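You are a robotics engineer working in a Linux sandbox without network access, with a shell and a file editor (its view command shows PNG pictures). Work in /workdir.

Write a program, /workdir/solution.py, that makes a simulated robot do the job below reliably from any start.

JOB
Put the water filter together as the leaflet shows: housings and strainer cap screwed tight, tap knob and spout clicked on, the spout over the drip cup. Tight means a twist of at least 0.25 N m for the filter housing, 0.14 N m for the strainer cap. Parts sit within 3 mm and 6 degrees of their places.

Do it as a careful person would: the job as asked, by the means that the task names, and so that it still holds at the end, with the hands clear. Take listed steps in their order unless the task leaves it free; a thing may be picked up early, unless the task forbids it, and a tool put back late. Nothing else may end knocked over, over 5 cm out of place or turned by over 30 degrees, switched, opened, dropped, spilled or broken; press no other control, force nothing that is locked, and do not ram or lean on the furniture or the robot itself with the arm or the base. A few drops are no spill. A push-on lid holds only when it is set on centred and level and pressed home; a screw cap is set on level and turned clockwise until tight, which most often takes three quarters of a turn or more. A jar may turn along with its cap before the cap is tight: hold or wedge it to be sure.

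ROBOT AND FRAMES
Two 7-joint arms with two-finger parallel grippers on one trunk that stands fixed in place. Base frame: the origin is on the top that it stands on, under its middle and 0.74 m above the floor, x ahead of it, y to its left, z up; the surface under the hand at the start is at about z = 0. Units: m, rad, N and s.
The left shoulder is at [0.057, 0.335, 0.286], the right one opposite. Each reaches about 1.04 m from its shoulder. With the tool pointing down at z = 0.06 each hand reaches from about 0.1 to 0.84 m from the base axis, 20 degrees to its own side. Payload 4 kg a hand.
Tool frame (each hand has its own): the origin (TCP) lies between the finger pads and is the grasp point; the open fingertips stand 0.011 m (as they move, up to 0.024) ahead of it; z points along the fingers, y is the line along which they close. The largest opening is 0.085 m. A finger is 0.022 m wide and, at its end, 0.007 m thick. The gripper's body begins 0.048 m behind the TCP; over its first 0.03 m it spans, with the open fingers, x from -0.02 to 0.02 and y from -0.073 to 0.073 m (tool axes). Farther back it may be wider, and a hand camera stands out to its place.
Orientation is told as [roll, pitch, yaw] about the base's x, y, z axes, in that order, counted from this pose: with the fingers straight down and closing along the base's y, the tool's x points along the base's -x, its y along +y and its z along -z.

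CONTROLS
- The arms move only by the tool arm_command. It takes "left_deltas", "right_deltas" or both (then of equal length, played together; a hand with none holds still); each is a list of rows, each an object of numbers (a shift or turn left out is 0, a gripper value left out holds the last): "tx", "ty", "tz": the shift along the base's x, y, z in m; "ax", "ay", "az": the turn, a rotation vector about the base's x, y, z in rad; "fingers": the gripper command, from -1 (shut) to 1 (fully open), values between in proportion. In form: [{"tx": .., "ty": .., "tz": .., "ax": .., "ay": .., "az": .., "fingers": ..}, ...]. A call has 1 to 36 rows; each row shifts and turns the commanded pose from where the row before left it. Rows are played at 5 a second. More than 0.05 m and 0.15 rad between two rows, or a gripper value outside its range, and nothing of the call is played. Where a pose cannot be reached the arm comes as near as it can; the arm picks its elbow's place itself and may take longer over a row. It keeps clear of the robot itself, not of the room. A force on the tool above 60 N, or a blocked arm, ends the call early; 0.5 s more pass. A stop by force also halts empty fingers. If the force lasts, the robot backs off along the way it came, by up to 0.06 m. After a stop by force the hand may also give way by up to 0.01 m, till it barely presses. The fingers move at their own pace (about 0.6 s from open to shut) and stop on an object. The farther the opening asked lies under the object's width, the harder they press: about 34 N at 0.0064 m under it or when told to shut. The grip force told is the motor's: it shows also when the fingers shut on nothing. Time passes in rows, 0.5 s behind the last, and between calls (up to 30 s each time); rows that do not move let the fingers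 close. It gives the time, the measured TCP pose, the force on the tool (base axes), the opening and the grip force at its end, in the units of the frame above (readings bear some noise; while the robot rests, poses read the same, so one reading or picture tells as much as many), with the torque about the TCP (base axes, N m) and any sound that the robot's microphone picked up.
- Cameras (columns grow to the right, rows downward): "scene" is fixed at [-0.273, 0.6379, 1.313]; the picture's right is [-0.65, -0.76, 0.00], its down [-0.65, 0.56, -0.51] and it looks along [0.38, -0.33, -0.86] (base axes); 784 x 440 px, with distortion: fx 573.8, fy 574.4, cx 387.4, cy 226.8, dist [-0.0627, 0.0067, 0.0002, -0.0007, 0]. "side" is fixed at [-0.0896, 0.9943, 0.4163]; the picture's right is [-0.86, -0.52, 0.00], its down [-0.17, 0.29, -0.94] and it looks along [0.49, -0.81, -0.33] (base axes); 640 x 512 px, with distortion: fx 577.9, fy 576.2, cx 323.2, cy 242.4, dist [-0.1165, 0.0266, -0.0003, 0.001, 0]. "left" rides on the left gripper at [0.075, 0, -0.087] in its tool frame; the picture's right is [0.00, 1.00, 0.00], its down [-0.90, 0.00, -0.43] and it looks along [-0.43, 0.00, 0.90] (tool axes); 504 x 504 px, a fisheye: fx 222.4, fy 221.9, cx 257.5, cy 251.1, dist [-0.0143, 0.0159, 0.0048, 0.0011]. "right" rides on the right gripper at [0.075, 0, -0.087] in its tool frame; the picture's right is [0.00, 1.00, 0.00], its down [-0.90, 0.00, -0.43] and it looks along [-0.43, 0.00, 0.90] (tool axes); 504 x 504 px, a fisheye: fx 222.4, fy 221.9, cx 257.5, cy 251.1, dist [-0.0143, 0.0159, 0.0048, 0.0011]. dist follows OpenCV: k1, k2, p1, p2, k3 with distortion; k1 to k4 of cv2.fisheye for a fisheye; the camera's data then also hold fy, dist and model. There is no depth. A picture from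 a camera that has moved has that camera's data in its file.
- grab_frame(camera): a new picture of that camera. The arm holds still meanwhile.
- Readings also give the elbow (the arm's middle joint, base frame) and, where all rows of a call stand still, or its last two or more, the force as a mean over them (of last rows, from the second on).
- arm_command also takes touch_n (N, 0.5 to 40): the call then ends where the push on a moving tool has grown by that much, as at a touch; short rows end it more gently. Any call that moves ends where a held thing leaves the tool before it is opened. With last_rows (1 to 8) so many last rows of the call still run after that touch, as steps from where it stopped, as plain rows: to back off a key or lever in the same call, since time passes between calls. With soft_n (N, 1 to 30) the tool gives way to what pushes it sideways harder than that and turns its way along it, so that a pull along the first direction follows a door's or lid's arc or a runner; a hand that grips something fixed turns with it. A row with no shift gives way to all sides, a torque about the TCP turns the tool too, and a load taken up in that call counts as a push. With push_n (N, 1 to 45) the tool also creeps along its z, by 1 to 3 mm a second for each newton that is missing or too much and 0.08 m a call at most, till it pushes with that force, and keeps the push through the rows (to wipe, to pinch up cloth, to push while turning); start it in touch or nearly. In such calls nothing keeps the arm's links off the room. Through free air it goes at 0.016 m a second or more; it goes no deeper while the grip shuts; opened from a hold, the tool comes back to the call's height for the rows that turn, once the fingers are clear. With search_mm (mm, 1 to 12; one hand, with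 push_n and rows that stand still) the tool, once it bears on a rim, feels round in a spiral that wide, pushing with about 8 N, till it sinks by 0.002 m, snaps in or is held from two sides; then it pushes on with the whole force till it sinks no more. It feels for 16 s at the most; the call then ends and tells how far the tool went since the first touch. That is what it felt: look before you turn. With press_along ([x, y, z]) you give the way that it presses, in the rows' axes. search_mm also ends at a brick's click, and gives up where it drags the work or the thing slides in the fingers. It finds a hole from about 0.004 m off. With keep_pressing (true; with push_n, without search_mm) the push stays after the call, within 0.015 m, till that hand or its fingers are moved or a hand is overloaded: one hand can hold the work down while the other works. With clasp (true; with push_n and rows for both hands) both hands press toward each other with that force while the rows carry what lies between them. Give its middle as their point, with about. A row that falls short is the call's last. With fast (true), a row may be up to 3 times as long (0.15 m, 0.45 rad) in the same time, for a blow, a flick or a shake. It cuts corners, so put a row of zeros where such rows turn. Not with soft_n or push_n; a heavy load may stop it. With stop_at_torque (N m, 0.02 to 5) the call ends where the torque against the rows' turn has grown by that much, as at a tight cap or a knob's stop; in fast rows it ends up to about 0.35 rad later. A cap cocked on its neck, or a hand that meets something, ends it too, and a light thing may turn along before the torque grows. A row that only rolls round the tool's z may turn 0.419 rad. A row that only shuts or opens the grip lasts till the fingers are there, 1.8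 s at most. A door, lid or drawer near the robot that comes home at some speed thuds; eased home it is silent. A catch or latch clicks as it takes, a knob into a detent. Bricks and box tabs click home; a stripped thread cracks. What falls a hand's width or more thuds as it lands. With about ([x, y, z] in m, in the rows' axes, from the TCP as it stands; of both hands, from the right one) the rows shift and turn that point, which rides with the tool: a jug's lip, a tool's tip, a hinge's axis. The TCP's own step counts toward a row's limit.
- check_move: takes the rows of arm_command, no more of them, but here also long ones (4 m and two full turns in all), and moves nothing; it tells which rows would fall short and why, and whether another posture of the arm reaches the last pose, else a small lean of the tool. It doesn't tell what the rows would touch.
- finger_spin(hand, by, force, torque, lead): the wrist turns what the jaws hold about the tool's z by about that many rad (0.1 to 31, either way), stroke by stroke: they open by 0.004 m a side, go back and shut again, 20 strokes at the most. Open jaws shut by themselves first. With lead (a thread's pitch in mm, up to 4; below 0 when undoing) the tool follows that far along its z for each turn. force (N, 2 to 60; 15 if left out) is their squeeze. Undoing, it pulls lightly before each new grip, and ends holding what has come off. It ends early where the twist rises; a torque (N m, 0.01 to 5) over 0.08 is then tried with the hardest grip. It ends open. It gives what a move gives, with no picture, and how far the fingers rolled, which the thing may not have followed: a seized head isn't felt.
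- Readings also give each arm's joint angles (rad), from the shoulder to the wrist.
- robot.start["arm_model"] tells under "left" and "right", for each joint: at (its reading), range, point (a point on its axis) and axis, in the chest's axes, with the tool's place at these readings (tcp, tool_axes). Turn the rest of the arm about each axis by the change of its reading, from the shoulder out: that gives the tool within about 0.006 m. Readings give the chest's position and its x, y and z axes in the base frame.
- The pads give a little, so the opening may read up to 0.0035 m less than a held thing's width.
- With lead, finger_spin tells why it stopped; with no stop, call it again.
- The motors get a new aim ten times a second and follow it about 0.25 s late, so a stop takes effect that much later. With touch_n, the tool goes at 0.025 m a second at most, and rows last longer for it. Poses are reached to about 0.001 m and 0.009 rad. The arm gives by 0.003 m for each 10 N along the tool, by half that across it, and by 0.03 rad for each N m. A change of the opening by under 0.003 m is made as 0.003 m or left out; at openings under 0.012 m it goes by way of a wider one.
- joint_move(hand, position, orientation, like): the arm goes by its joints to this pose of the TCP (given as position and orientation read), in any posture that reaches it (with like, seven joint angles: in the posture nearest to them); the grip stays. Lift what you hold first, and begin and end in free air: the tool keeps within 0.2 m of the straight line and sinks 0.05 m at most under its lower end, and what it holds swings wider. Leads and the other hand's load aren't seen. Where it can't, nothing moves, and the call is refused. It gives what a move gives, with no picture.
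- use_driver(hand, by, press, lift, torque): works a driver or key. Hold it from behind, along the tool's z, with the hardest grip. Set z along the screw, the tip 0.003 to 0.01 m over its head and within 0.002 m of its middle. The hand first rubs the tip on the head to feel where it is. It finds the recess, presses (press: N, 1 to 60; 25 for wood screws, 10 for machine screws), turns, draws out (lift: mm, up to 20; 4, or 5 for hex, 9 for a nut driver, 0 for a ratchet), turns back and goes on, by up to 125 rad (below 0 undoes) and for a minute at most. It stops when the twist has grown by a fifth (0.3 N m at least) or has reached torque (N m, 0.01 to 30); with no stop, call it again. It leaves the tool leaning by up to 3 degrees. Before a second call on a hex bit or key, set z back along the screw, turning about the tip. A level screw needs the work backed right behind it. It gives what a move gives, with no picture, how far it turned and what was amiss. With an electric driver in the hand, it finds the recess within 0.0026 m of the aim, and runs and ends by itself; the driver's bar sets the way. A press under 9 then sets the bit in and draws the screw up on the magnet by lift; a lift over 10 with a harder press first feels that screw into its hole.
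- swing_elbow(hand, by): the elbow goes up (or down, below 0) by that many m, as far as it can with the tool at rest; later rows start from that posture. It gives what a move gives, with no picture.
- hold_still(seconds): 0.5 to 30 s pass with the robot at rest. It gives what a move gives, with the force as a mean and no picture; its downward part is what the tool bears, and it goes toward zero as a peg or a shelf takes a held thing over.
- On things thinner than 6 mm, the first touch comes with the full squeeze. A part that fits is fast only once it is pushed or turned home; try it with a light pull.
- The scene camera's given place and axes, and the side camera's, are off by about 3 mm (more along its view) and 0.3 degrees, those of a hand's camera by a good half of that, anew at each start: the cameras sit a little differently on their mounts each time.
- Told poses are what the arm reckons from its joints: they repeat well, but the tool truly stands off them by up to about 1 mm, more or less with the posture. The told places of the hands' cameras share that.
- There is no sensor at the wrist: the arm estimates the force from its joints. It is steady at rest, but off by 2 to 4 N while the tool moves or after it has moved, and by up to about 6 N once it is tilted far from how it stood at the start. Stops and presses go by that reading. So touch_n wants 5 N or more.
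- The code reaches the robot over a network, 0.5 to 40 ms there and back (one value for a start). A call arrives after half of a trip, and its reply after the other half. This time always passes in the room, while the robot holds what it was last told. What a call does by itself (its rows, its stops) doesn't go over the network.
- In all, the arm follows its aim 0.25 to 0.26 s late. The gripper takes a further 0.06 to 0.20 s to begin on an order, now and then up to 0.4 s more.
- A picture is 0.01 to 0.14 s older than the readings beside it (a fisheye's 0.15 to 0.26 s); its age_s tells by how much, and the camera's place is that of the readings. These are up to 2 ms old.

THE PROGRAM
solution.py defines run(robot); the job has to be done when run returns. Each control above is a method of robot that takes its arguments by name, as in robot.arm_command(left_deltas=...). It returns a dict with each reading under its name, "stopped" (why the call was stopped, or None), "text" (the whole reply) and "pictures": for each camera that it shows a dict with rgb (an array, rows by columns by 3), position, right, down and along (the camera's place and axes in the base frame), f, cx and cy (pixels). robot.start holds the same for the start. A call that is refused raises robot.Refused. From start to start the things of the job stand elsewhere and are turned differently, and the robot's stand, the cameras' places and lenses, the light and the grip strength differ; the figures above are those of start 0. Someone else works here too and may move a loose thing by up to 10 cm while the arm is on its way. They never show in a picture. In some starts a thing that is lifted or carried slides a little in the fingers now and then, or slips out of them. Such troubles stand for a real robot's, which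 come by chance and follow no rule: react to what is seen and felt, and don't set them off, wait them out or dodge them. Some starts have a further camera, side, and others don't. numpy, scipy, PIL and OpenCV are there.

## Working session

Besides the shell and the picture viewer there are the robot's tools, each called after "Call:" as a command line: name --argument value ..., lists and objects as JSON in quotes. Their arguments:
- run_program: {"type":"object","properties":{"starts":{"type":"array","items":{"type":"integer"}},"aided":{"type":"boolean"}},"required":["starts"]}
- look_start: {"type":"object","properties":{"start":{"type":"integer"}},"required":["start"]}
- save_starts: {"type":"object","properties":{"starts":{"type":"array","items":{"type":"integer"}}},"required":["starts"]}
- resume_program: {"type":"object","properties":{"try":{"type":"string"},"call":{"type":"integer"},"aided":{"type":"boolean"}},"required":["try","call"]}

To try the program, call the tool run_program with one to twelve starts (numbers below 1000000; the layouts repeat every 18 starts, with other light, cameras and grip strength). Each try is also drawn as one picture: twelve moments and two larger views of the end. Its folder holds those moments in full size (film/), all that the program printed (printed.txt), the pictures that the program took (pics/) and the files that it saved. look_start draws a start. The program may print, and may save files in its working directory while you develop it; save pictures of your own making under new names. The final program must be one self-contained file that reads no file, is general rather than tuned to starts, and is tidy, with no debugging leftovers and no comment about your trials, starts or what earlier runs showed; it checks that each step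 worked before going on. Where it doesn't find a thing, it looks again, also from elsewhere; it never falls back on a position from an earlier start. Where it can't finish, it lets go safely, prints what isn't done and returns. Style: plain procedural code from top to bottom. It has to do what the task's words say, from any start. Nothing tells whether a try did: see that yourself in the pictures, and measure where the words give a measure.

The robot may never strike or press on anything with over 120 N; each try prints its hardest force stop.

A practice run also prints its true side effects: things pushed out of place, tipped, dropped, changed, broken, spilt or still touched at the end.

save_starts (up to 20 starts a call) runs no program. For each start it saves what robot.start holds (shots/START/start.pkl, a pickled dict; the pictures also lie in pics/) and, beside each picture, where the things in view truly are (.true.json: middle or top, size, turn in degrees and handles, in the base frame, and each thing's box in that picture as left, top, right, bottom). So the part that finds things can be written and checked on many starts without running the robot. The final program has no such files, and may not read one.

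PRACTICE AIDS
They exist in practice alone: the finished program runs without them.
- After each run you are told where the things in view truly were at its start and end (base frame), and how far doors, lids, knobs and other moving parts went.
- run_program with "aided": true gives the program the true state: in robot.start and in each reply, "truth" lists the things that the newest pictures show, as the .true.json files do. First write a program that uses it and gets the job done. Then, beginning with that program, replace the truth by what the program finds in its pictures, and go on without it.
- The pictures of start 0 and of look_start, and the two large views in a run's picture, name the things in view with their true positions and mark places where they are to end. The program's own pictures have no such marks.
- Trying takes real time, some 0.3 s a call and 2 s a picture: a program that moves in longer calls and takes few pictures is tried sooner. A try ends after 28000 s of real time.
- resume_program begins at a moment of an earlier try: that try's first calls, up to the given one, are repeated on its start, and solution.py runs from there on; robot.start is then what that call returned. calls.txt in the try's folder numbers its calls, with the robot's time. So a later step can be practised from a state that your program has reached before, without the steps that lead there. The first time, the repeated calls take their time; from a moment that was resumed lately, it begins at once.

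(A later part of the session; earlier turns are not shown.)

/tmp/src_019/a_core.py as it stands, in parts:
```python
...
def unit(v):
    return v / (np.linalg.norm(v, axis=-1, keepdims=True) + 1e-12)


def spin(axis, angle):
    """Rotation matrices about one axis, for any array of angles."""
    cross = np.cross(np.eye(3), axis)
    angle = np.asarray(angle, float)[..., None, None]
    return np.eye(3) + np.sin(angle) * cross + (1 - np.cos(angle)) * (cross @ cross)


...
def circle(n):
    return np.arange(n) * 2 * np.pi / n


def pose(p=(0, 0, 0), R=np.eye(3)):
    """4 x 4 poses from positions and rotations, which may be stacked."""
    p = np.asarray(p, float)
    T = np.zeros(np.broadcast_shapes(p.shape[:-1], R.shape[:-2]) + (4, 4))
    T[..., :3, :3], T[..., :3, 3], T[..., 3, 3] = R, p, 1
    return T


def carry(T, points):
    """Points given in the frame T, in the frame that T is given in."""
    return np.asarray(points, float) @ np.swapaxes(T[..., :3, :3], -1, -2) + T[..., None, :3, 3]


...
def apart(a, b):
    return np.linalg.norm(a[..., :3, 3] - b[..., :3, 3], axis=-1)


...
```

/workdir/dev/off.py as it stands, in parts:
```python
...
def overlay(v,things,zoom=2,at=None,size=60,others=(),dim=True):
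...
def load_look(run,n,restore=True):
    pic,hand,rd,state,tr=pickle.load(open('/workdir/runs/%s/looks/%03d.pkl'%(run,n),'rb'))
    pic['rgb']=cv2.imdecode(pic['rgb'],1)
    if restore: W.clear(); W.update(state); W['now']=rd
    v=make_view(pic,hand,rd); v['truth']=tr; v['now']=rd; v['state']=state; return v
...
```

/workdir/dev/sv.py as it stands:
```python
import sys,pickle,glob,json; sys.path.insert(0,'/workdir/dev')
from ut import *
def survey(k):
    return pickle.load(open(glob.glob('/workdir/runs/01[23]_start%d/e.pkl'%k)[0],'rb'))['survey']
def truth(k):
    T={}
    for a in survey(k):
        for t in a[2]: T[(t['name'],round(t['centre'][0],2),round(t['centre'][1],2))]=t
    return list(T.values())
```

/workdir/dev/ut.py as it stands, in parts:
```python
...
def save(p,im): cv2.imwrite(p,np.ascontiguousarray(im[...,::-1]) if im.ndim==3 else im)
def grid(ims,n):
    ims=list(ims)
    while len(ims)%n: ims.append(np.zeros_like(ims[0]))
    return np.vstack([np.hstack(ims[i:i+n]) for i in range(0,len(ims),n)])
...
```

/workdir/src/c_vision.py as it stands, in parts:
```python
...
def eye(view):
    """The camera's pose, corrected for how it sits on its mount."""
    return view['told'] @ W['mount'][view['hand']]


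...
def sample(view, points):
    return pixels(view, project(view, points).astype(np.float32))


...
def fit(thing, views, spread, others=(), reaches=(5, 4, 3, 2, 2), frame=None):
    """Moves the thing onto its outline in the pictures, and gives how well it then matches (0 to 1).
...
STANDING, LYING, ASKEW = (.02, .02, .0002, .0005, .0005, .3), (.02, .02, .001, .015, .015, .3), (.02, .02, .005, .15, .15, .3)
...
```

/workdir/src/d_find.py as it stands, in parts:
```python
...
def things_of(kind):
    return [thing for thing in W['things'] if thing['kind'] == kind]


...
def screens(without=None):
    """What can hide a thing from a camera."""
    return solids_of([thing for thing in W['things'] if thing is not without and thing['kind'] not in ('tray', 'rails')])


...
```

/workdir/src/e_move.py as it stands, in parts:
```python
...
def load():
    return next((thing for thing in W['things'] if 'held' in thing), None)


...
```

View /workdir/dev/a.png

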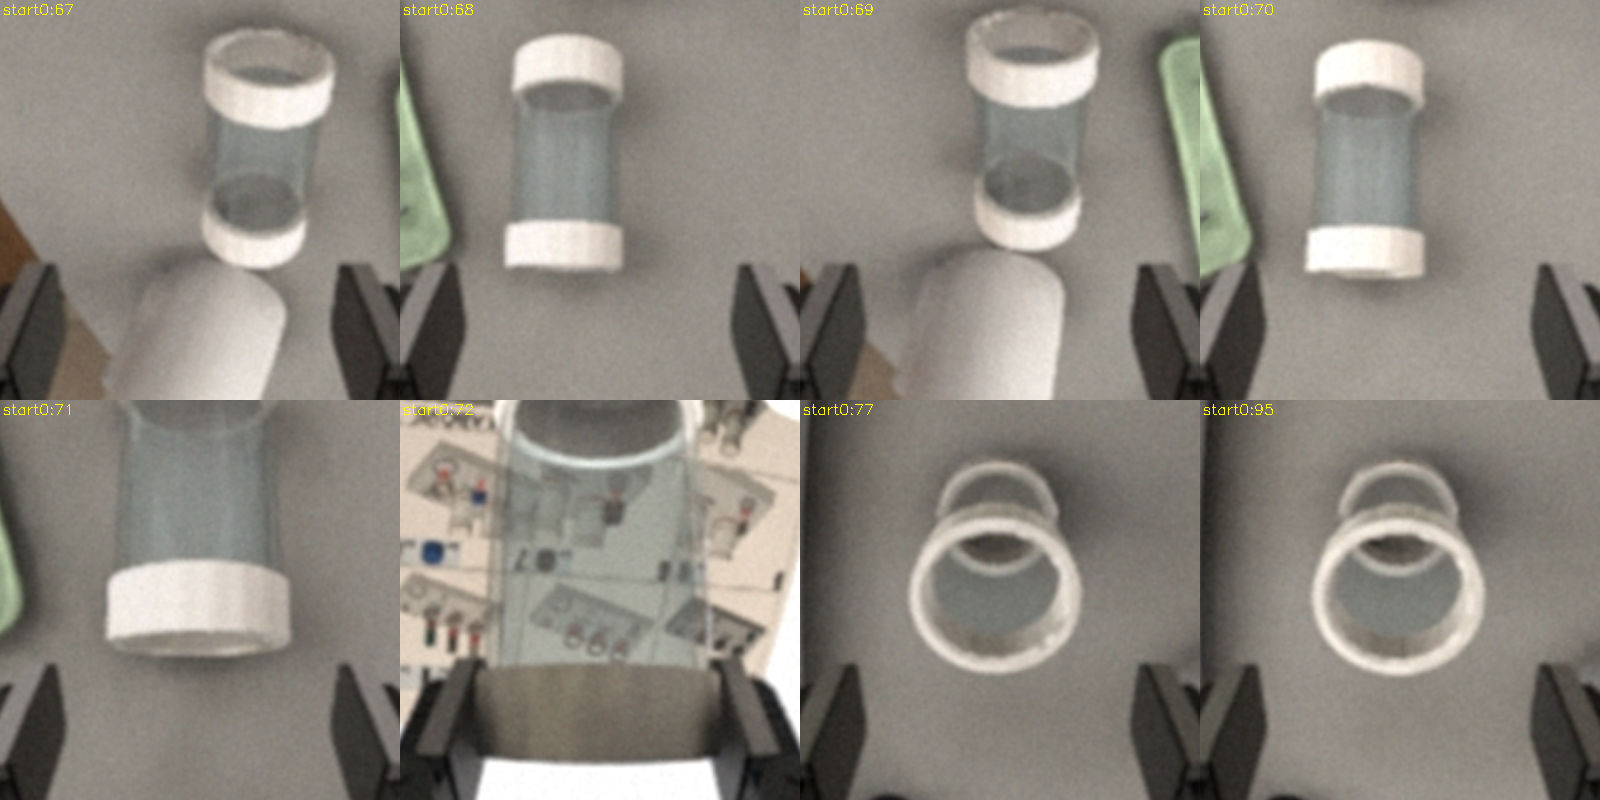

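```bash
cd /workdir; cat > dev/t35.py <<'EOF'
__name__='x'; exec(open('/workdir/dev/off.py').read())
np.set_printoptions(precision=2,suppress=True,linewidth=200)
flip=pose(R=spin(X,np.pi)); ims=[]
for run,n,T in pickle.load(open('/tmp/housings.pkl','rb')):
    v=load_look(run,n); h=min(things_of('housing'),key=lambda t:apart(t['pose'],T)); others=screens(h); r=[]; O=[]
    for P in (T,T@flip):
        o=dict(kind='housing',pose=P); r.append(fit(o,[v],LYING if abs(T[2,2])<.5 else STANDING,others,(7,5,3,2,2))); O.append(o)
    s=''; T=O[0]['pose']
    for end in (1,-1):
        face=carry(T,np.array([.004,.009,.0185,.025])[:,None,None]*(spin(Z,circle(12))@X)+end*.053*Z); cam=eye(v)[:3,3]; c,clear=sample(v,face); f=end*T[:3,2]@unit(cam-face[0,0])
        if f>.15: s+=' %s f%.2f %s'%('closed' if end>0 else 'OPEN',f,np.log(np.median(c[:3,:,0],1)/np.median(c[3,:,0])))
    print(run[1:3]+run[9:],n,'up%.0f'%T[2,2],'%.2f/%.2f%s'%(*r,'!!!' if r[1]>r[0]-.05 else ''),s)
    if r[1]>r[0]-.05 or r[0]<.45: ims+=[overlay(v,[o],2,T[:3,3],80,others) for o in O]
save('/workdir/dev/a.png',grid(ims,6))
EOF
python dev/t35.py | paste - - | expand -t 100
```

```text
1912 81 up-0 0.76/0.44  closed f0.17 [0.01 0.01 0.01]                                               1912 82 up-0 0.74/0.43  closed f0.27 [-0.02 -0.02 -0.03]
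1912 99 up0 0.46/0.36  closed f0.70 [-0.03 -0.02 -0.02]                                             1912 100 up0 0.49/0.29  closed f0.93 [-0.04 -0.02 -0.01]
1912 121 up-0 0.74/0.51                                                                             1912 122 up-0 0.71/0.45 
1915 51 up1 0.65/0.36  closed f0.91 [0. 0. 0.]                                                      1915 57 up1 0.61/0.36  closed f0.90 [0.07 0.07 0.05]
1915 74 up1 0.76/0.44  closed f0.91 [ 0.  0. -0.]                                                   192 75 up-0 0.67/0.44 
192 76 up-0 0.61/0.40                                                                               192 82 up-0 0.65/0.46 
192 83 up-0 0.62/0.40                                                                               192 89 up-0 0.54/0.34  closed f0.27 [-0.02 -0.01 -0.01]
192 90 up-0 0.48/0.31  closed f0.39 [ 0.01 -0.01 -0.02]                                             195 47 up-0 0.04/0.04!!! 
195 48 up0 0.06/0.04!!!                                                                             195 54 up0 0.08/0.08!!! 
195 55 up0 0.06/0.11!!!                                                                             195 61 up-0 0.75/0.51 
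198 49 up-0 0.77/0.49  closed f0.61 [-0.01 -0.01 -0.  ]                                             198 50 up-0 0.68/0.40  closed f0.85 [-0.01 -0.    0.  ]
210 50 up0 0.56/0.41                                                                                210 51 up-0 0.54/0.39 
210 52 up0 0.49/0.30                                                                                210 57 up-0 0.46/0.37 
210 58 up-0 0.46/0.35                                                                               210 67 up-0 0.48/0.46!!!  OPEN f0.48 [-0.08 -0.1  -0.16]
210 68 up0 0.54/0.43                                                                                210 69 up-0 0.46/0.45!!!  OPEN f0.47 [-0.05 -0.08 -0.13]
210 70 up-0 0.55/0.48                                                                               210 71 up-0 0.54/0.47 
210 83 up-1 0.61/0.61!!!  OPEN f0.90 [-0.61 -0.59 -0.55]                                            210 95 up-1 0.62/0.61!!!  OPEN f0.90 [-0.62 -0.61 -0.55]
210 96 up-1 0.45/0.33  OPEN f0.28 [-0.22 -0.23 -0.14]                                               211 60 up-0 0.53/0.37 
211 61 up-0 0.39/0.26                                                                               211 66 up-0 0.57/0.45  closed f0.25 [-0.06 -0.06 -0.04]
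211 67 up-0 0.49/0.37  closed f0.36 [ 0.   -0.    0.01]                                             211 76 up-0 0.70/0.44 
211 77 up-0 0.64/0.42                                                                               2112 56 up-0 0.76/0.45  closed f0.17 [-0.05 -0.03  0.02]
2112 57 up-0 0.71/0.44  closed f0.28 [-0.04 -0.03 -0.02]                                            2112 70 up-0 0.48/0.40 
2112 71 up0 0.51/0.37                                                                               2112 80 up0 0.73/0.49 
2112 81 up-0 0.71/0.45                                                                              212 75 up-0 0.64/0.44 
212 76 up-0 0.61/0.37                                                                               212 81 up-0 0.67/0.46 
212 82 up-0 0.62/0.42                                                                               213 48 up0 0.76/0.48 
213 49 up0 0.70/0.47                                                                                213 54 up-0 0.65/0.42 
213 55 up0 0.62/0.39                                                                                213 60 up0 0.74/0.46 
213 61 up-0 0.69/0.38                                                                               214 71 up-0 0.05/0.05!!! 
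214 82 up0 0.04/0.05!!!                                                                             214 83 up-0 0.09/0.08!!! 
214 88 up-0 0.08/0.10!!!                                                                            214 89 up-0 0.13/0.14!!! 
218 59 up0 0.75/0.47                                                                                218 60 up-0 0.70/0.43 
218 65 up-0 0.04/0.05!!!  OPEN f0.22 [0.01 0.01 0.  ]                                               219 76 up0 0.68/0.44 
219 90 up0 0.71/0.47                                                                                219 91 up-0 0.52/0.44  closed f0.26 [-0.08 -0.08 -0.04]
219 92 up-0 0.45/0.37  closed f0.40 [-0.06 -0.05 -0.04]                                             219 113 up-0 0.47/0.40  closed f0.62 [-0.02 -0.02 -0.02]
219 114 up-0 0.46/0.29  closed f0.86 [ 0.01 -0.01  0.01]                                            219 117 up1 0.66/0.38  closed f0.89 [ 0. -0.  0.]
```

View /workdir/dev/a.png

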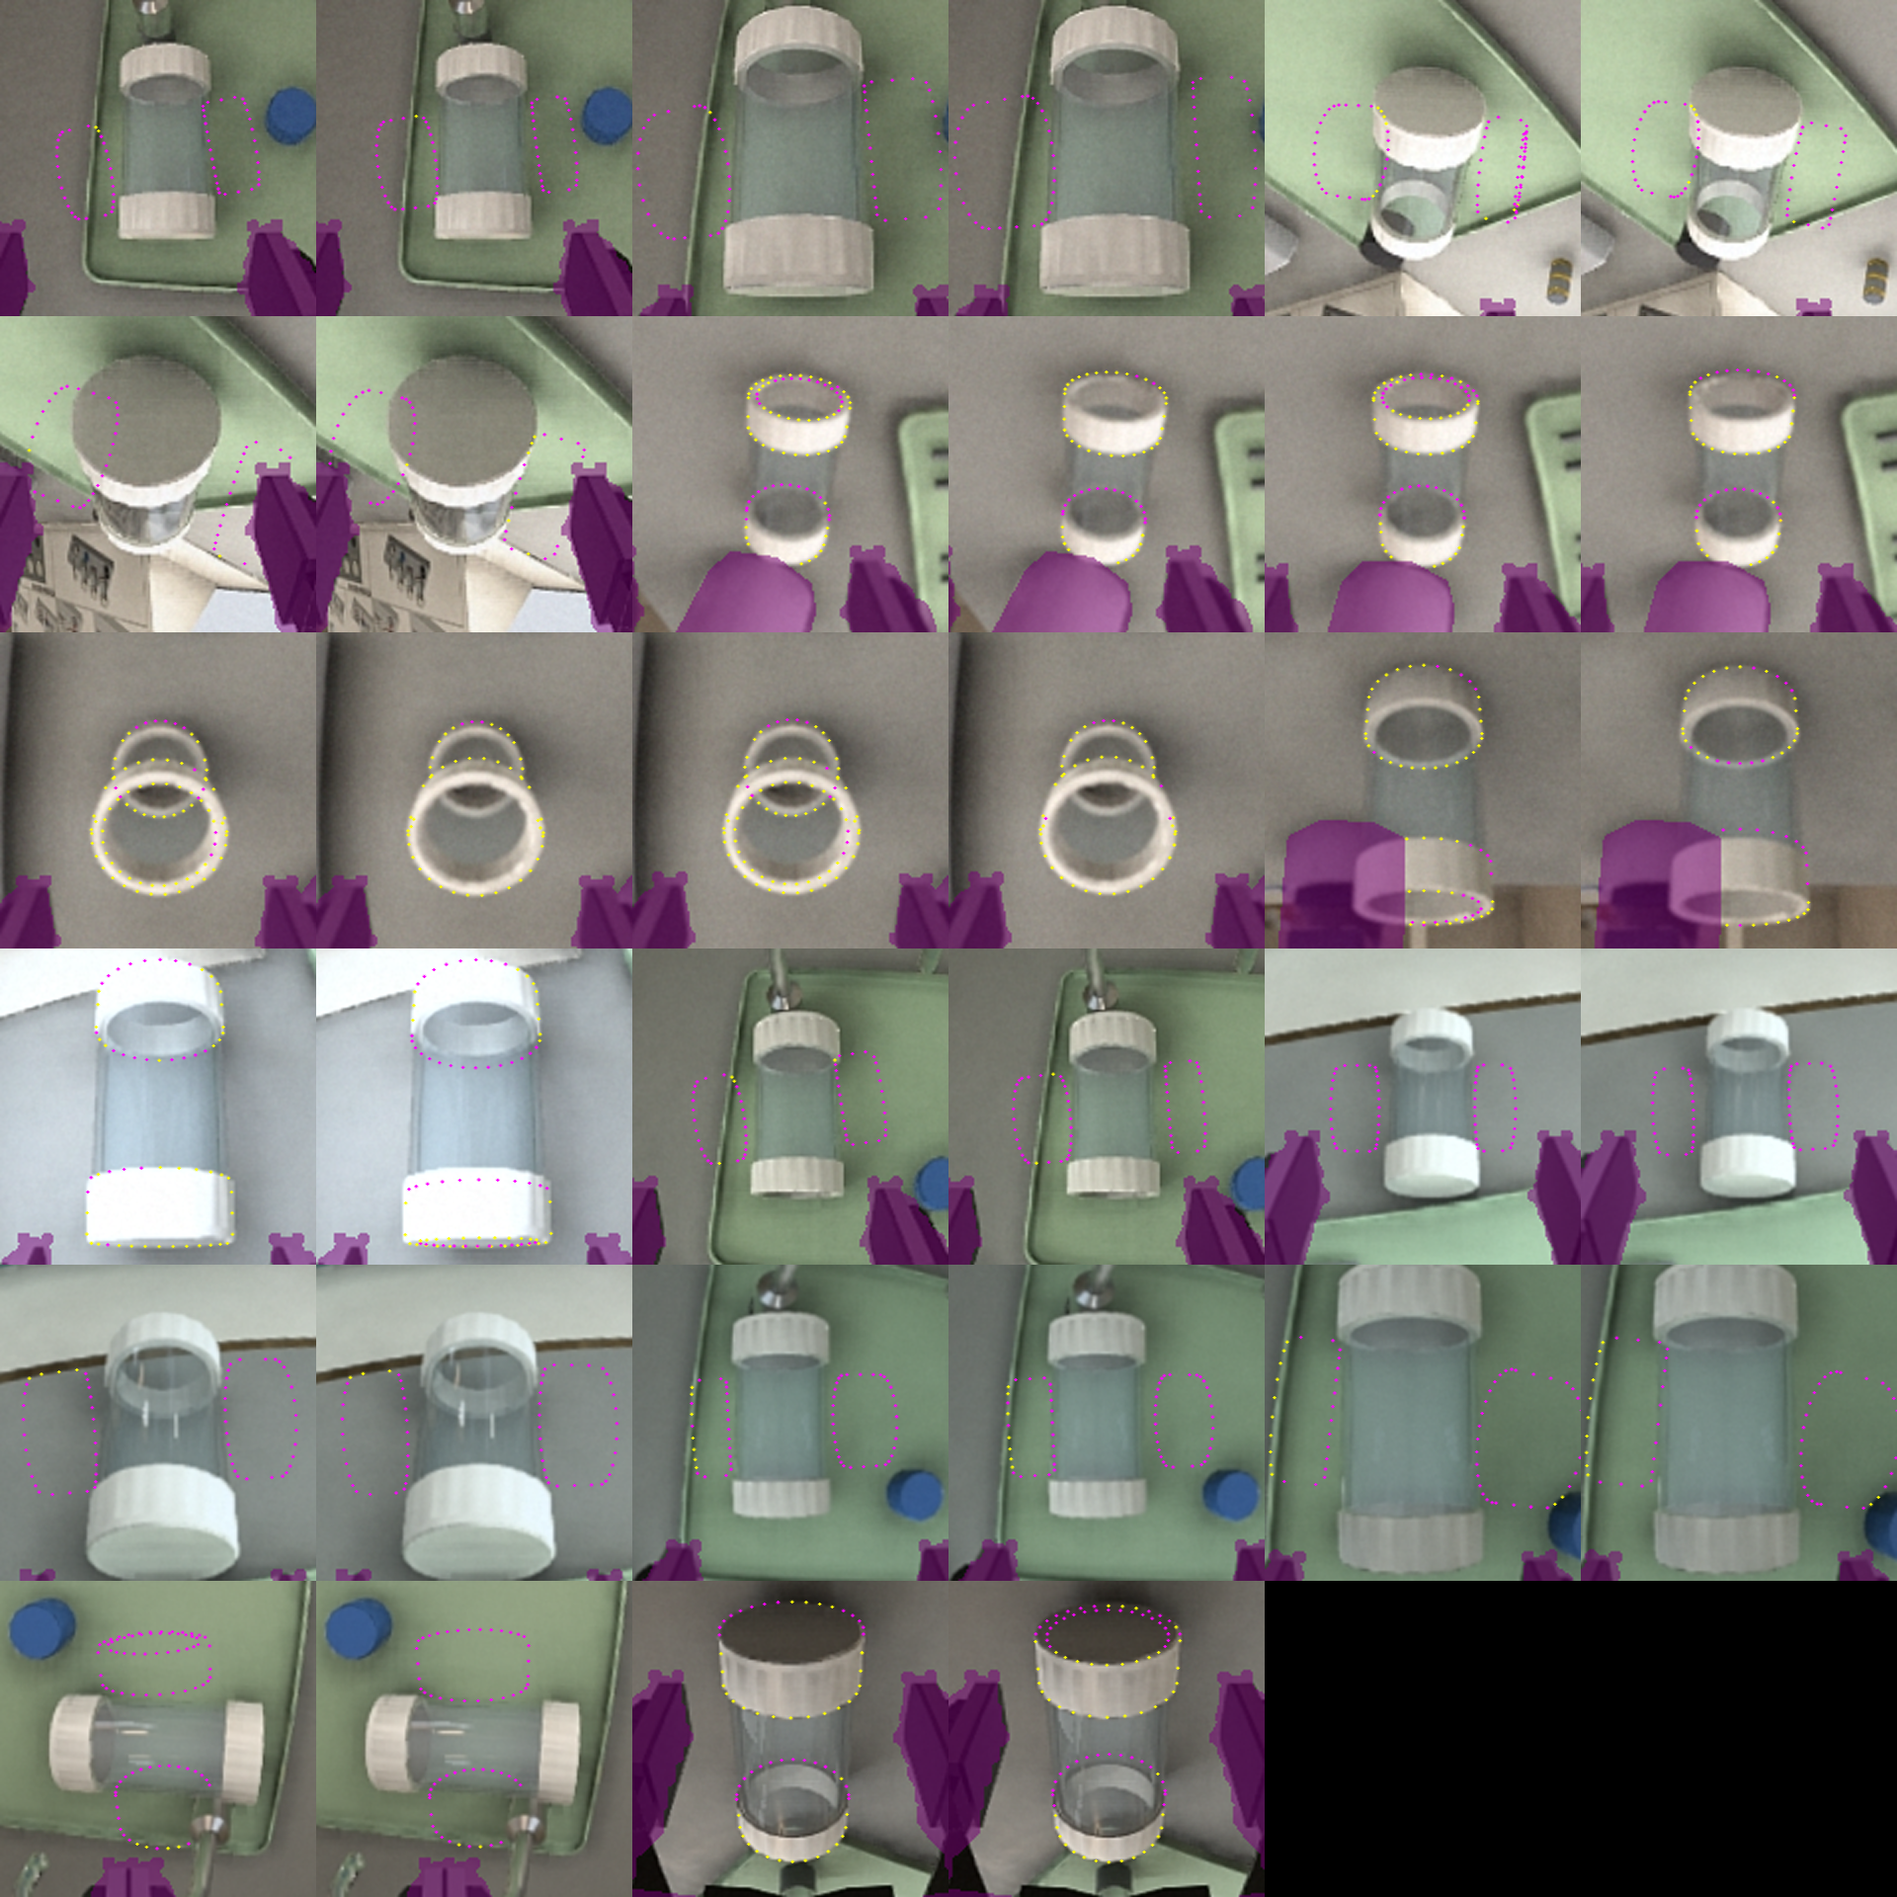

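```bash
cd /workdir && wc -l src/*.py && cat /tmp/t2.txt | tail -30; cat /tmp/t20.txt | tail -40; nproc; free -g
```

```text
  199 src/a_core.py
  147 src/b_things.py
  271 src/c_vision.py
  185 src/d_find.py
  172 src/e_move.py
  184 src/g_plan.py
  190 src/h_look.py
  369 src/j_job.py
 1717 total
#0 34s missing [] trays 2
#1 33s missing [] trays 2
#2 31s missing [] trays 2
#3 32s missing [] trays 2
2
               total        used        free      shared  buff/cache   available
Mem:               3           0           2           0           0           3
Swap:              0           0           0cat: /tmp/t20.txt: No such file or directory
```

```bash
cd /workdir && cat src/a_core.py src/b_things.py
```

```text
"""Puts the water filter together, step by step as on its leaflet.

Both hand cameras survey the table. Every thing is found by fitting its outline to the pictures,
and is looked at again just before it is gripped, while it is held and after it is let go.
"""
import itertools

import cv2
import numpy as np
from scipy.spatial.transform import Rotation

X, Y, Z = np.eye(3)
HANDS = ('left', 'right')
DOWN = np.diag([-1., 1., -1.])
OPEN = .0853

# What is known of the robot and the room; run() fills it.
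W = {}


# ---------------------------------------------------------------- geometry

def unit(v):
    return v / (np.linalg.norm(v, axis=-1, keepdims=True) + 1e-12)


def spin(axis, angle):
    """Rotation matrices about one axis, for any array of angles."""
    cross = np.cross(np.eye(3), axis)
    angle = np.asarray(angle, float)[..., None, None]
    return np.eye(3) + np.sin(angle) * cross + (1 - np.cos(angle)) * (cross @ cross)


def turn(vector):
    return Rotation.from_rotvec(vector).as_matrix()


def turn_between(a, b):
    return Rotation.from_matrix(b @ a.T).as_rotvec()


def circle(n):
    return np.arange(n) * 2 * np.pi / n


def pose(p=(0, 0, 0), R=np.eye(3)):
    """4 x 4 poses from positions and rotations, which may be stacked."""
    p = np.asarray(p, float)
    T = np.zeros(np.broadcast_shapes(p.shape[:-1], R.shape[:-2]) + (4, 4))
    T[..., :3, :3], T[..., :3, 3], T[..., 3, 3] = R, p, 1
    return T


def carry(T, points):
    """Points given in the frame T, in the frame that T is given in."""
    return np.asarray(points, float) @ np.swapaxes(T[..., :3, :3], -1, -2) + T[..., None, :3, 3]


def shifted(T, shift):
    moved = T.copy()
    moved[..., :3, 3] += shift
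    return moved


def raised(T, height):
    return shifted(T, np.multiply.outer(height, Z))


def backed(T, distance):
    """Tool poses drawn back along the fingers."""
    return shifted(T, -T[..., :3, 2] * np.asarray(distance)[..., None])


def apart(a, b):
    return np.linalg.norm(a[..., :3, 3] - b[..., :3, 3], axis=-1)


def box(centre, half, R=np.eye(3)):
    return pose(centre, R), np.array(half, float)


def rod(a, b, radius):
    a, b = np.array(a, float), np.array(b, float)
    axis = unit(b - a)
    side = unit(np.cross(axis, (.3, .5, .7)))
    frame = pose((a + b) / 2, np.c_[side, np.cross(axis, side), axis])
    return frame, np.array([radius, np.linalg.norm(b - a) / 2])


def post(x, y, low, high, radius):
    return rod((x, y, low), (x, y, high), radius)


def gap(points, solids, far=.12):
    """Distance from each point to the nearest box or rod, negative inside; capped at far."""
    flat = points.reshape(-1, 3).astype(np.float32)
    nearest = np.full(len(flat), far, np.float32)
    for T, half in solids:
        extent = np.abs(T[:3, :3]) @ half[[0, -2, -1]] + far
        near = np.flatnonzero(np.abs(flat[:, 1] - T[1, 3]) < extent[1])
        near = near[(np.abs(flat[near, 0] - T[0, 3]) < extent[0]) & (flat[near, 2] - T[2, 3] < extent[2])]
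        local = np.abs(T[:3, :3].T @ (flat[near] - T[:3, 3]).T)
        if len(half) == 2:
            local = np.stack([np.hypot(local[0], local[1]), local[2]])
        out = local - half[:, None]
        distance = np.sqrt((np.maximum(out, 0) ** 2).sum(0)) + np.minimum(out.max(0), 0)
        nearest[near] = np.minimum(nearest[near], distance)
    return nearest.reshape(points.shape[:-1])


# ---------------------------------------------------------------- the robot's build

UPPER_ARM, FOREARM, WRIST, CAMERA = .4208, .3143, .3095, (.075, 0, -.087)
TRUNK = [post(0, 0, 0, .09, .05), box((-.022, 0, .101), (.099, .032, .013)),
         rod((0, 0, .11), (-.19, 0, .84), .019), post(.06, .33, 0, .34, .05), post(.06, -.33, 0, .34, .05)]


def load_arms(start):
    chest = np.array(start['chest position'])
    W['arm'] = {}
    for hand, side in zip(HANDS, (1, -1)):
        model = start['arm_model'][hand]
        axes = Rotation.from_matrix(np.array(model['tool_axes']).T).as_matrix()
        W['arm'][hand] = dict(at=np.array(model['at']), range=np.array(model['range']),
                              point=chest + model['point'], axis=unit(np.array(model['axis'])),
                              tool=pose(chest + model['tcp'], axes), side=side,
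                              shoulder=chest + (.06, .33 * side, 0),
                              sign=np.array([-side, 1, side, 1, side, 1, side]))


def forward(hand, q):
    """The tool's pose and the elbow's place for stacked joint angles."""
    arm = W['arm'][hand]
    T = np.eye(4)
    for i, (point, axis) in enumerate(zip(arm['point'], arm['axis'])):
        R = spin(axis, q[..., i] - arm['at'][i])
        T = T @ pose(point - R @ point, R)
        if i == 3:
            elbow = carry(T, [point])[..., 0, :]
    return T @ arm['tool'], elbow


def inverse(hand, T):
    """Joint angles with the elbow up, and how far they keep from their limits (below 0: out of reach)."""
    arm = W['arm'][hand]
    R, aim = T[..., :3, :3], T[..., :3, 3]
    for _ in range(3):
        d = aim - WRIST * R[..., 2] - arm['shoulder']
        bend = np.arccos(np.clip(((d * d).sum(-1) - UPPER_ARM ** 2 - FOREARM ** 2) / (2 * UPPER_ARM * FOREARM), -1, 1))
        pan = np.arctan2(d[..., 1], d[..., 0])
        lean = (np.arctan2(np.hypot(d[..., 0], d[..., 1]), d[..., 2])
                - np.arctan2(FOREARM * np.sin(bend), UPPER_ARM + FOREARM * np.cos(bend)))
        rest = np.swapaxes(spin(Z, pan) @ spin(Y, lean + bend), -1, -2) @ R @ np.diag([-1., -1., 1.])
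        flip = np.where(rest[..., 0, 2] < 0, -1, 1)
        q = arm['sign'] * np.stack([pan, lean, 0 * pan, bend,
                                    np.arctan2(flip * rest[..., 1, 2], flip * rest[..., 0, 2]),
                                    flip * np.arccos(np.clip(rest[..., 2, 2], -1, 1)),
                                    np.arctan2(flip * rest[..., 2, 1], -flip * rest[..., 2, 0])], -1)
        miss = T[..., :3, 3] - forward(hand, q)[0][..., :3, 3]
        aim = aim + miss
    slack = np.minimum(q - arm['range'][:, 0], arm['range'][:, 1] - q).min(-1)
    return q, np.minimum(slack, bend - .35) - (np.linalg.norm(miss, axis=-1) > .003)


def tip(width):
    """How far the fingertips stand ahead of the TCP at this opening."""
    return .024 - .057 * (.995 - np.sqrt(1 - (width / .114 - .1) ** 2))


def finger_balls(width):
    """Balls (x, y, z, radius in the tool frame) that cover the two finger pads."""
    y, z = width / 2, tip(width)
    balls = [(x, y + out, z, 0) for x in (-.011, .011) for out in (0, .007)]
    balls += [(x, y + .0035, z - .0035, .0035) for x in (-.0075, 0, .0075)]
    balls += [(x, y + r, z - back, r) for x in (-.0065, .0065) for back, r in ((.011, .005), (.02, .0055), (.029, .0065))]
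    return np.array(balls + [(a, -b, c, r) for a, b, c, r in balls])


def hand_balls(width):
    """Balls that cover the finger links, the gripper's body, the camera and the wrist."""
    y, z, wide = width / 2, tip(width), width / OPEN
    knuckle, crank = np.array([y + .017, z - .051]), np.array([.053 + .006 * wide, -.064 - .024 * wide])
    balls = [(x, *place, .0145) for x in (-.004, .004) for place in (knuckle, (knuckle + crank) / 2, crank)]
    balls += [(0, y + .008, z - .041, .011), (0, .022, -.068, .021), (0, .03, -.092, .024),
              (-.05, .009, -.094, .015), (-.05, .009, -.11, .015), (.055, .026, -.152, .022), (.079, .006, -.1, .023)]
    balls += [(a, -b, c, r) for a, b, c, r in balls]
    balls += [(0, 0, -.068, .021), (.05, 0, -.125, .022), (0, 0, -.122, .042)]
    return np.array(balls + [(0, 0, back, .048) for back in (-.16, -.195, -.23, -.27, -.31)])


def robot_balls(hand, q, balls):
    """Centres and radii of the given tool-frame balls and of balls along the arm, for stacked joint angles."""
    T, elbow = forward(hand, q)
    wrist = T[..., :3, 3] - WRIST * T[..., :3, 2]
    links = [end[..., None, :] + np.linspace(first, 1, 6)[:, None] * (elbow - end)[..., None, :]
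             for end, first in ((W['arm'][hand]['shoulder'], .36), (wrist, .16))]
    return np.concatenate([carry(T, balls[:, :3]), *links], -2), np.r_[balls[:, 3], [.058] * 12]


# ---------------------------------------------------------------- the things

# Weights on the logarithms of red, green and blue: the sum drops by about 1 on leaving that colour.
WHITE, PALE, BLACK, GREY = (0, 0, 2.5), (0, 0, 5), (0, -1.4, 0), (0, -2.5, 0)
RED, TEAL, BLUE, BRASS, GREEN = (1.6, -1.6, 0), (-1.3, .6, .7), (-.6, -1.6, 2.2), (5, 1, -6), (-4, 8, -4)
PAPER, CHROME = (4, 0, 0), (4, -8, 4)


def outline(points, tangent, colour, face=(0, 0, 0), wall=(0, 0, 0), radius=0):
    """Rows of point, tangent, face normal, wall normal, colour and radius.

    A row is an edge in a picture if just one of face and wall is turned to the camera;
    a row with a radius is the side of a tube and always is.
    """
    return np.hstack([np.broadcast_to(np.array(a, float), (len(points), 3)) for a in (points, tangent, face, wall, colour)]
                     + [np.full((len(points), 1), radius)])


def rim(x, y, z, radius, colour, up=1, solid=True, n=28):
    """A circle with the colour inside it, or outside it if the radius is negative."""
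    out = spin(Z, circle(n)) @ X
    return outline((x, y, z) + abs(radius) * out, np.sign(radius) * up * np.cross(Z, out), colour, up * Z, out * solid)


def tube(points, radius, colour):
    tangent = unit(np.gradient(points, axis=0))
    return np.vstack([outline(points, way * tangent, colour, radius=radius) for way in (1, -1)])


def drum(low, high, radius, colour):
    axis = np.linspace((0, 0, low + .003), (0, 0, high - .003), max(2, int((high - low) / .006)))
    rounded = radius - .0003
    return np.vstack([rim(0, 0, high, rounded, colour), rim(0, 0, low, rounded, colour, -1), tube(axis, radius, colour)])


def hoop(z, half, radius, colour):
    """A band around a drum, of which only the near half shows."""
    out, sides = spin(Z, circle(16)) @ X, np.outer(z + np.linspace(-.8, .8, 2 + int(half / .003)) * half, Z)
    return np.vstack([tube(sides, radius, colour)]
                     + [outline((z + up * half) * Z + radius * out, up * np.cross(Z, out), colour, wall=out) for up in (1, -1)])


def panel(x, y, z, half_x, half_y, colour, step, solid=False):
    rows = []
    for out, along in ((X, Y), (Y, -X), (-X, -Y), (-Y, X)):
        depth, length = np.abs([out, along]) @ (half_x, half_y, 0)
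        offsets = np.linspace(-1, 1, max(2, int(2 * length / step)))[:, None] * (length - min(step, length) / 2)
        rows.append(outline((x, y, z) + out * depth + offsets * along, along, colour, Z, out * solid))
    return np.vstack(rows)


def reframe(rows, T):
    return np.hstack([carry(T, rows[:, :3]), (rows[:, 3:12].reshape(-1, 3) @ T[:3, :3].T).reshape(-1, 9), rows[:, 12:]])


def round_part(radius, length, rows, sure, **more):
    """sure: from this match on a picture surely shows it. holds: stretches of its axis to grip, with the width there."""
    half = length / 2
    return dict(dict(radius=radius, half=half, outline=np.vstack(rows), sure=sure, solids=[post(0, 0, -half, half, radius)],
                     holds=[(max(-half, half - .023), half, 2 * radius)], opening=2 * radius + .011), **more)


def cartridge(colour, hole, sure):
    holes = [rim(0, 0, end * .047, .007, hole, end, False, 12) for end in (1, -1)]
    return round_part(.017, .095, [drum(-.047, .047, .0167, colour), *holes], sure, either_way=True)


# Places on the base, in its own frame: x runs along it, and z counts from the table.
DECK = .036
SOCKETS = [(x, .034) for x in (-.12, -.04, .04)]
NECK, TAP, CUP_RING, SPOUT_SOCKET = (-.12, -.05), (.04, -.05), (.13, -.038), (.13, .042)

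# The spout's own frame stands at the foot of its stem, and its outlet lies toward -x.
GOOSENECK = np.array([(0, 0, z) for z in np.arange(.06, .1, .006)]
                     + [(-.03 + .03 * np.cos(a), 0, .101 + .03 * np.sin(a)) for a in np.linspace(0, np.pi / 2, 8)]
                     + [(x, 0, .131) for x in np.arange(-.036, -.062, -.006)]
                     + [(-.065 - .015 * np.sin(a), 0, .116 + .015 * np.cos(a)) for a in np.linspace(0, np.pi / 2, 5)]
                     + [(-.08, 0, z) for z in (.11, .104, .098)])
SPOUT_ON_TRAY = pose((.101, -.06, .004), spin(Y, -.035))
BOARD = pose((.0765, 0, .1325), spin(Y, -np.pi / 3))

# A part's own frame stands at its middle, with z up as it is fitted.
KINDS = {
    'ring': round_part(.0275, .005, [tube(spin(Z, circle(32)) @ X * .025, .003, RED)], .5, either_way=True, opening=.015),
    'sediment cartridge': cartridge(WHITE, BLACK, .55),
    'carbon cartridge': cartridge(BLACK, GREY, .6),
    'mineral cartridge': cartridge(TEAL, BLACK, .45),
    'housing': round_part(.027, .106, [drum(.031, .053, .0272, WHITE), drum(-.053, -.035, .0272, WHITE),
                                       rim(0, 0, -.053, -.0225, WHITE, -1, False)], .45,
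                          opaque=[post(0, 0, .034, .05, .0245)]),
    'strainer': round_part(.0085, .032, [hoop(z, .0015, .0085, BRASS) for z in (-.013, 0, .013)], .35,
                           either_way=True, holds=[(-.016, .016, .017)], opening=.025,
                           blurred=hoop(0, .0145, .0088, BRASS), mapped=rim(0, 0, -.006, .011, BRASS, solid=False)),
    'cap': round_part(.018, .03, [drum(-.0145, .0147, .0179, BLACK)], .6, mouth=(-1, .0135, .33)),
    'knob': round_part(.016, .022, [drum(-.0105, .011, .0157, BLUE)], .5, mouth=(-1, .0035, .2)),
    'cup': round_part(.024, .024, [rim(0, 0, end * .012, radius, WHITE, end, False) for end, radius in ((1, .024), (1, -.0205), (-1, .024))],
                      .52, mouth=(1, .0205, .13), lying=drum(-.012, .012, .024, WHITE)),
    'spout': dict(outline=np.vstack([tube(GOOSENECK, .0044, CHROME), drum(.02, .054, .0105, CHROME)[28:],
                                     rim(0, 0, .0535, .0108, CHROME, solid=False, n=48)]),
                  lying=np.vstack([tube(GOOSENECK, .0044, CHROME), tube(np.outer(np.linspace(.003, .016, 4), Z), .0055, CHROME),
                                   drum(.019, .054, .0105, CHROME)[::2], tube(np.outer(np.linspace(.022, .05, 5), Z), .0105, CHROME)]),
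                  radius=.011, half=.068, sure=.4, holds=[(.08, .107, .01), (.02, .052, .022)], opening=.034,
                  solids=[post(0, 0, 0, .056, .0115), post(0, 0, .056, .12, .006), post(-.08, 0, .09, .13, .006),
                          rod((0, 0, .11), (-.02, 0, .131), .007), rod((-.015, 0, .131), (-.08, 0, .131), .006)]),
    'base': dict(outline=np.vstack([panel(0, 0, DECK - .0037, .1667, .0771, PALE, .016, True),
                                    panel(-.04, -.0052, DECK, .0257, .0037, BLACK, .005),
                                    panel(.04, -.0052, DECK, .0257, .0037, TEAL, .005),
                                    *[rim(*place, .0536, .0182, GREY, solid=False, n=20) for place in SOCKETS],
                                    *[rim(*place, .0497, .0046, WHITE, n=12) for place in SOCKETS],
                                    rim(*NECK, .0575, .0092, GREY, solid=False, n=16),
                                    rim(*CUP_RING, .0388, .028, GREY),
                                    rim(*SPOUT_SOCKET, .052, .0064, BLACK, solid=False, n=16)]),
                 solids=[box((0, 0, DECK / 2), (.1675, .0775, DECK / 2)), *[post(*s, DECK, .054, .022) for s in SOCKETS],
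                         post(*NECK, DECK, .058, .014), post(*TAP, DECK, .048, .004), post(*CUP_RING, DECK, .041, .0285),
                         post(*SPOUT_SOCKET, DECK, .053, .011)]),
    'tray': dict(outline=panel(0, 0, .012, .14, .11, GREEN, .016),
                 solids=[box((0, 0, .002), (.14, .11, .002))]
                 + [box((s * .138, 0, .006), (.002, .11, .006)) for s in (1, -1)]
                 + [box((0, s * .108, .006), (.14, .002, .006)) for s in (1, -1)]),
    'rails': dict(solids=[box((0, side * .009, .0085), (.031, .002, .0045)) for side in (1, -1)]),
    'leaflet': dict(outline=reframe(np.vstack([panel(0, 0, 0, .153, .21, PAPER, .025),
                                               panel(-.1075, -.1005, 0, .0345, .0755, GREY, .008)]), BOARD),
                    solids=[(BOARD @ pose((0, 0, -.06)), np.array([.155, .212, .062]))]),
}


# The leaflet's steps: the part, what it is called, and its pose on the base when it is set on.
STEPS = ([('ring', f'sealing ring {n}', pose((*place, .0385))) for n, place in enumerate(SOCKETS, 1)]
         + [(f'{name} cartridge', f'{name} cartridge', pose((*place, .0835)))
            for name, place in zip(('sediment', 'carbon', 'mineral'), SOCKETS)]
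         + [('housing', f'housing {n}', pose((*place, .103))) for n, place in enumerate(SOCKETS, 1)]
         + [('strainer', 'mesh strainer', pose((*NECK, .052))), ('cap', 'strainer cap', pose((*NECK, .064))),
            ('knob', 'tap knob', pose((*TAP, .051))), ('cup', 'drip cup', pose((*CUP_RING, .048))),
            ('spout', 'spout', pose((*SPOUT_SOCKET, .0375), spin(Z, np.pi / 2)))])

# Pitch of each thread and the twist that shows that it is tight; both have the same number of turns.
THREADS, TURNS = {'housing': (.003, .45), 'cap': (.002, .33)}, 3
CLICKS = ('knob', 'spout')
# How far above its seat a part is let go, where the fingers cannot follow it down.
LET_GO = {'ring': .024, 'strainer': .004}


def solids_of(things, kinds=KINDS):
    return [(thing['pose'] @ T, half) for thing in things if thing['kind'] in kinds
            for T, half in KINDS[thing['kind']]['solids']]
```

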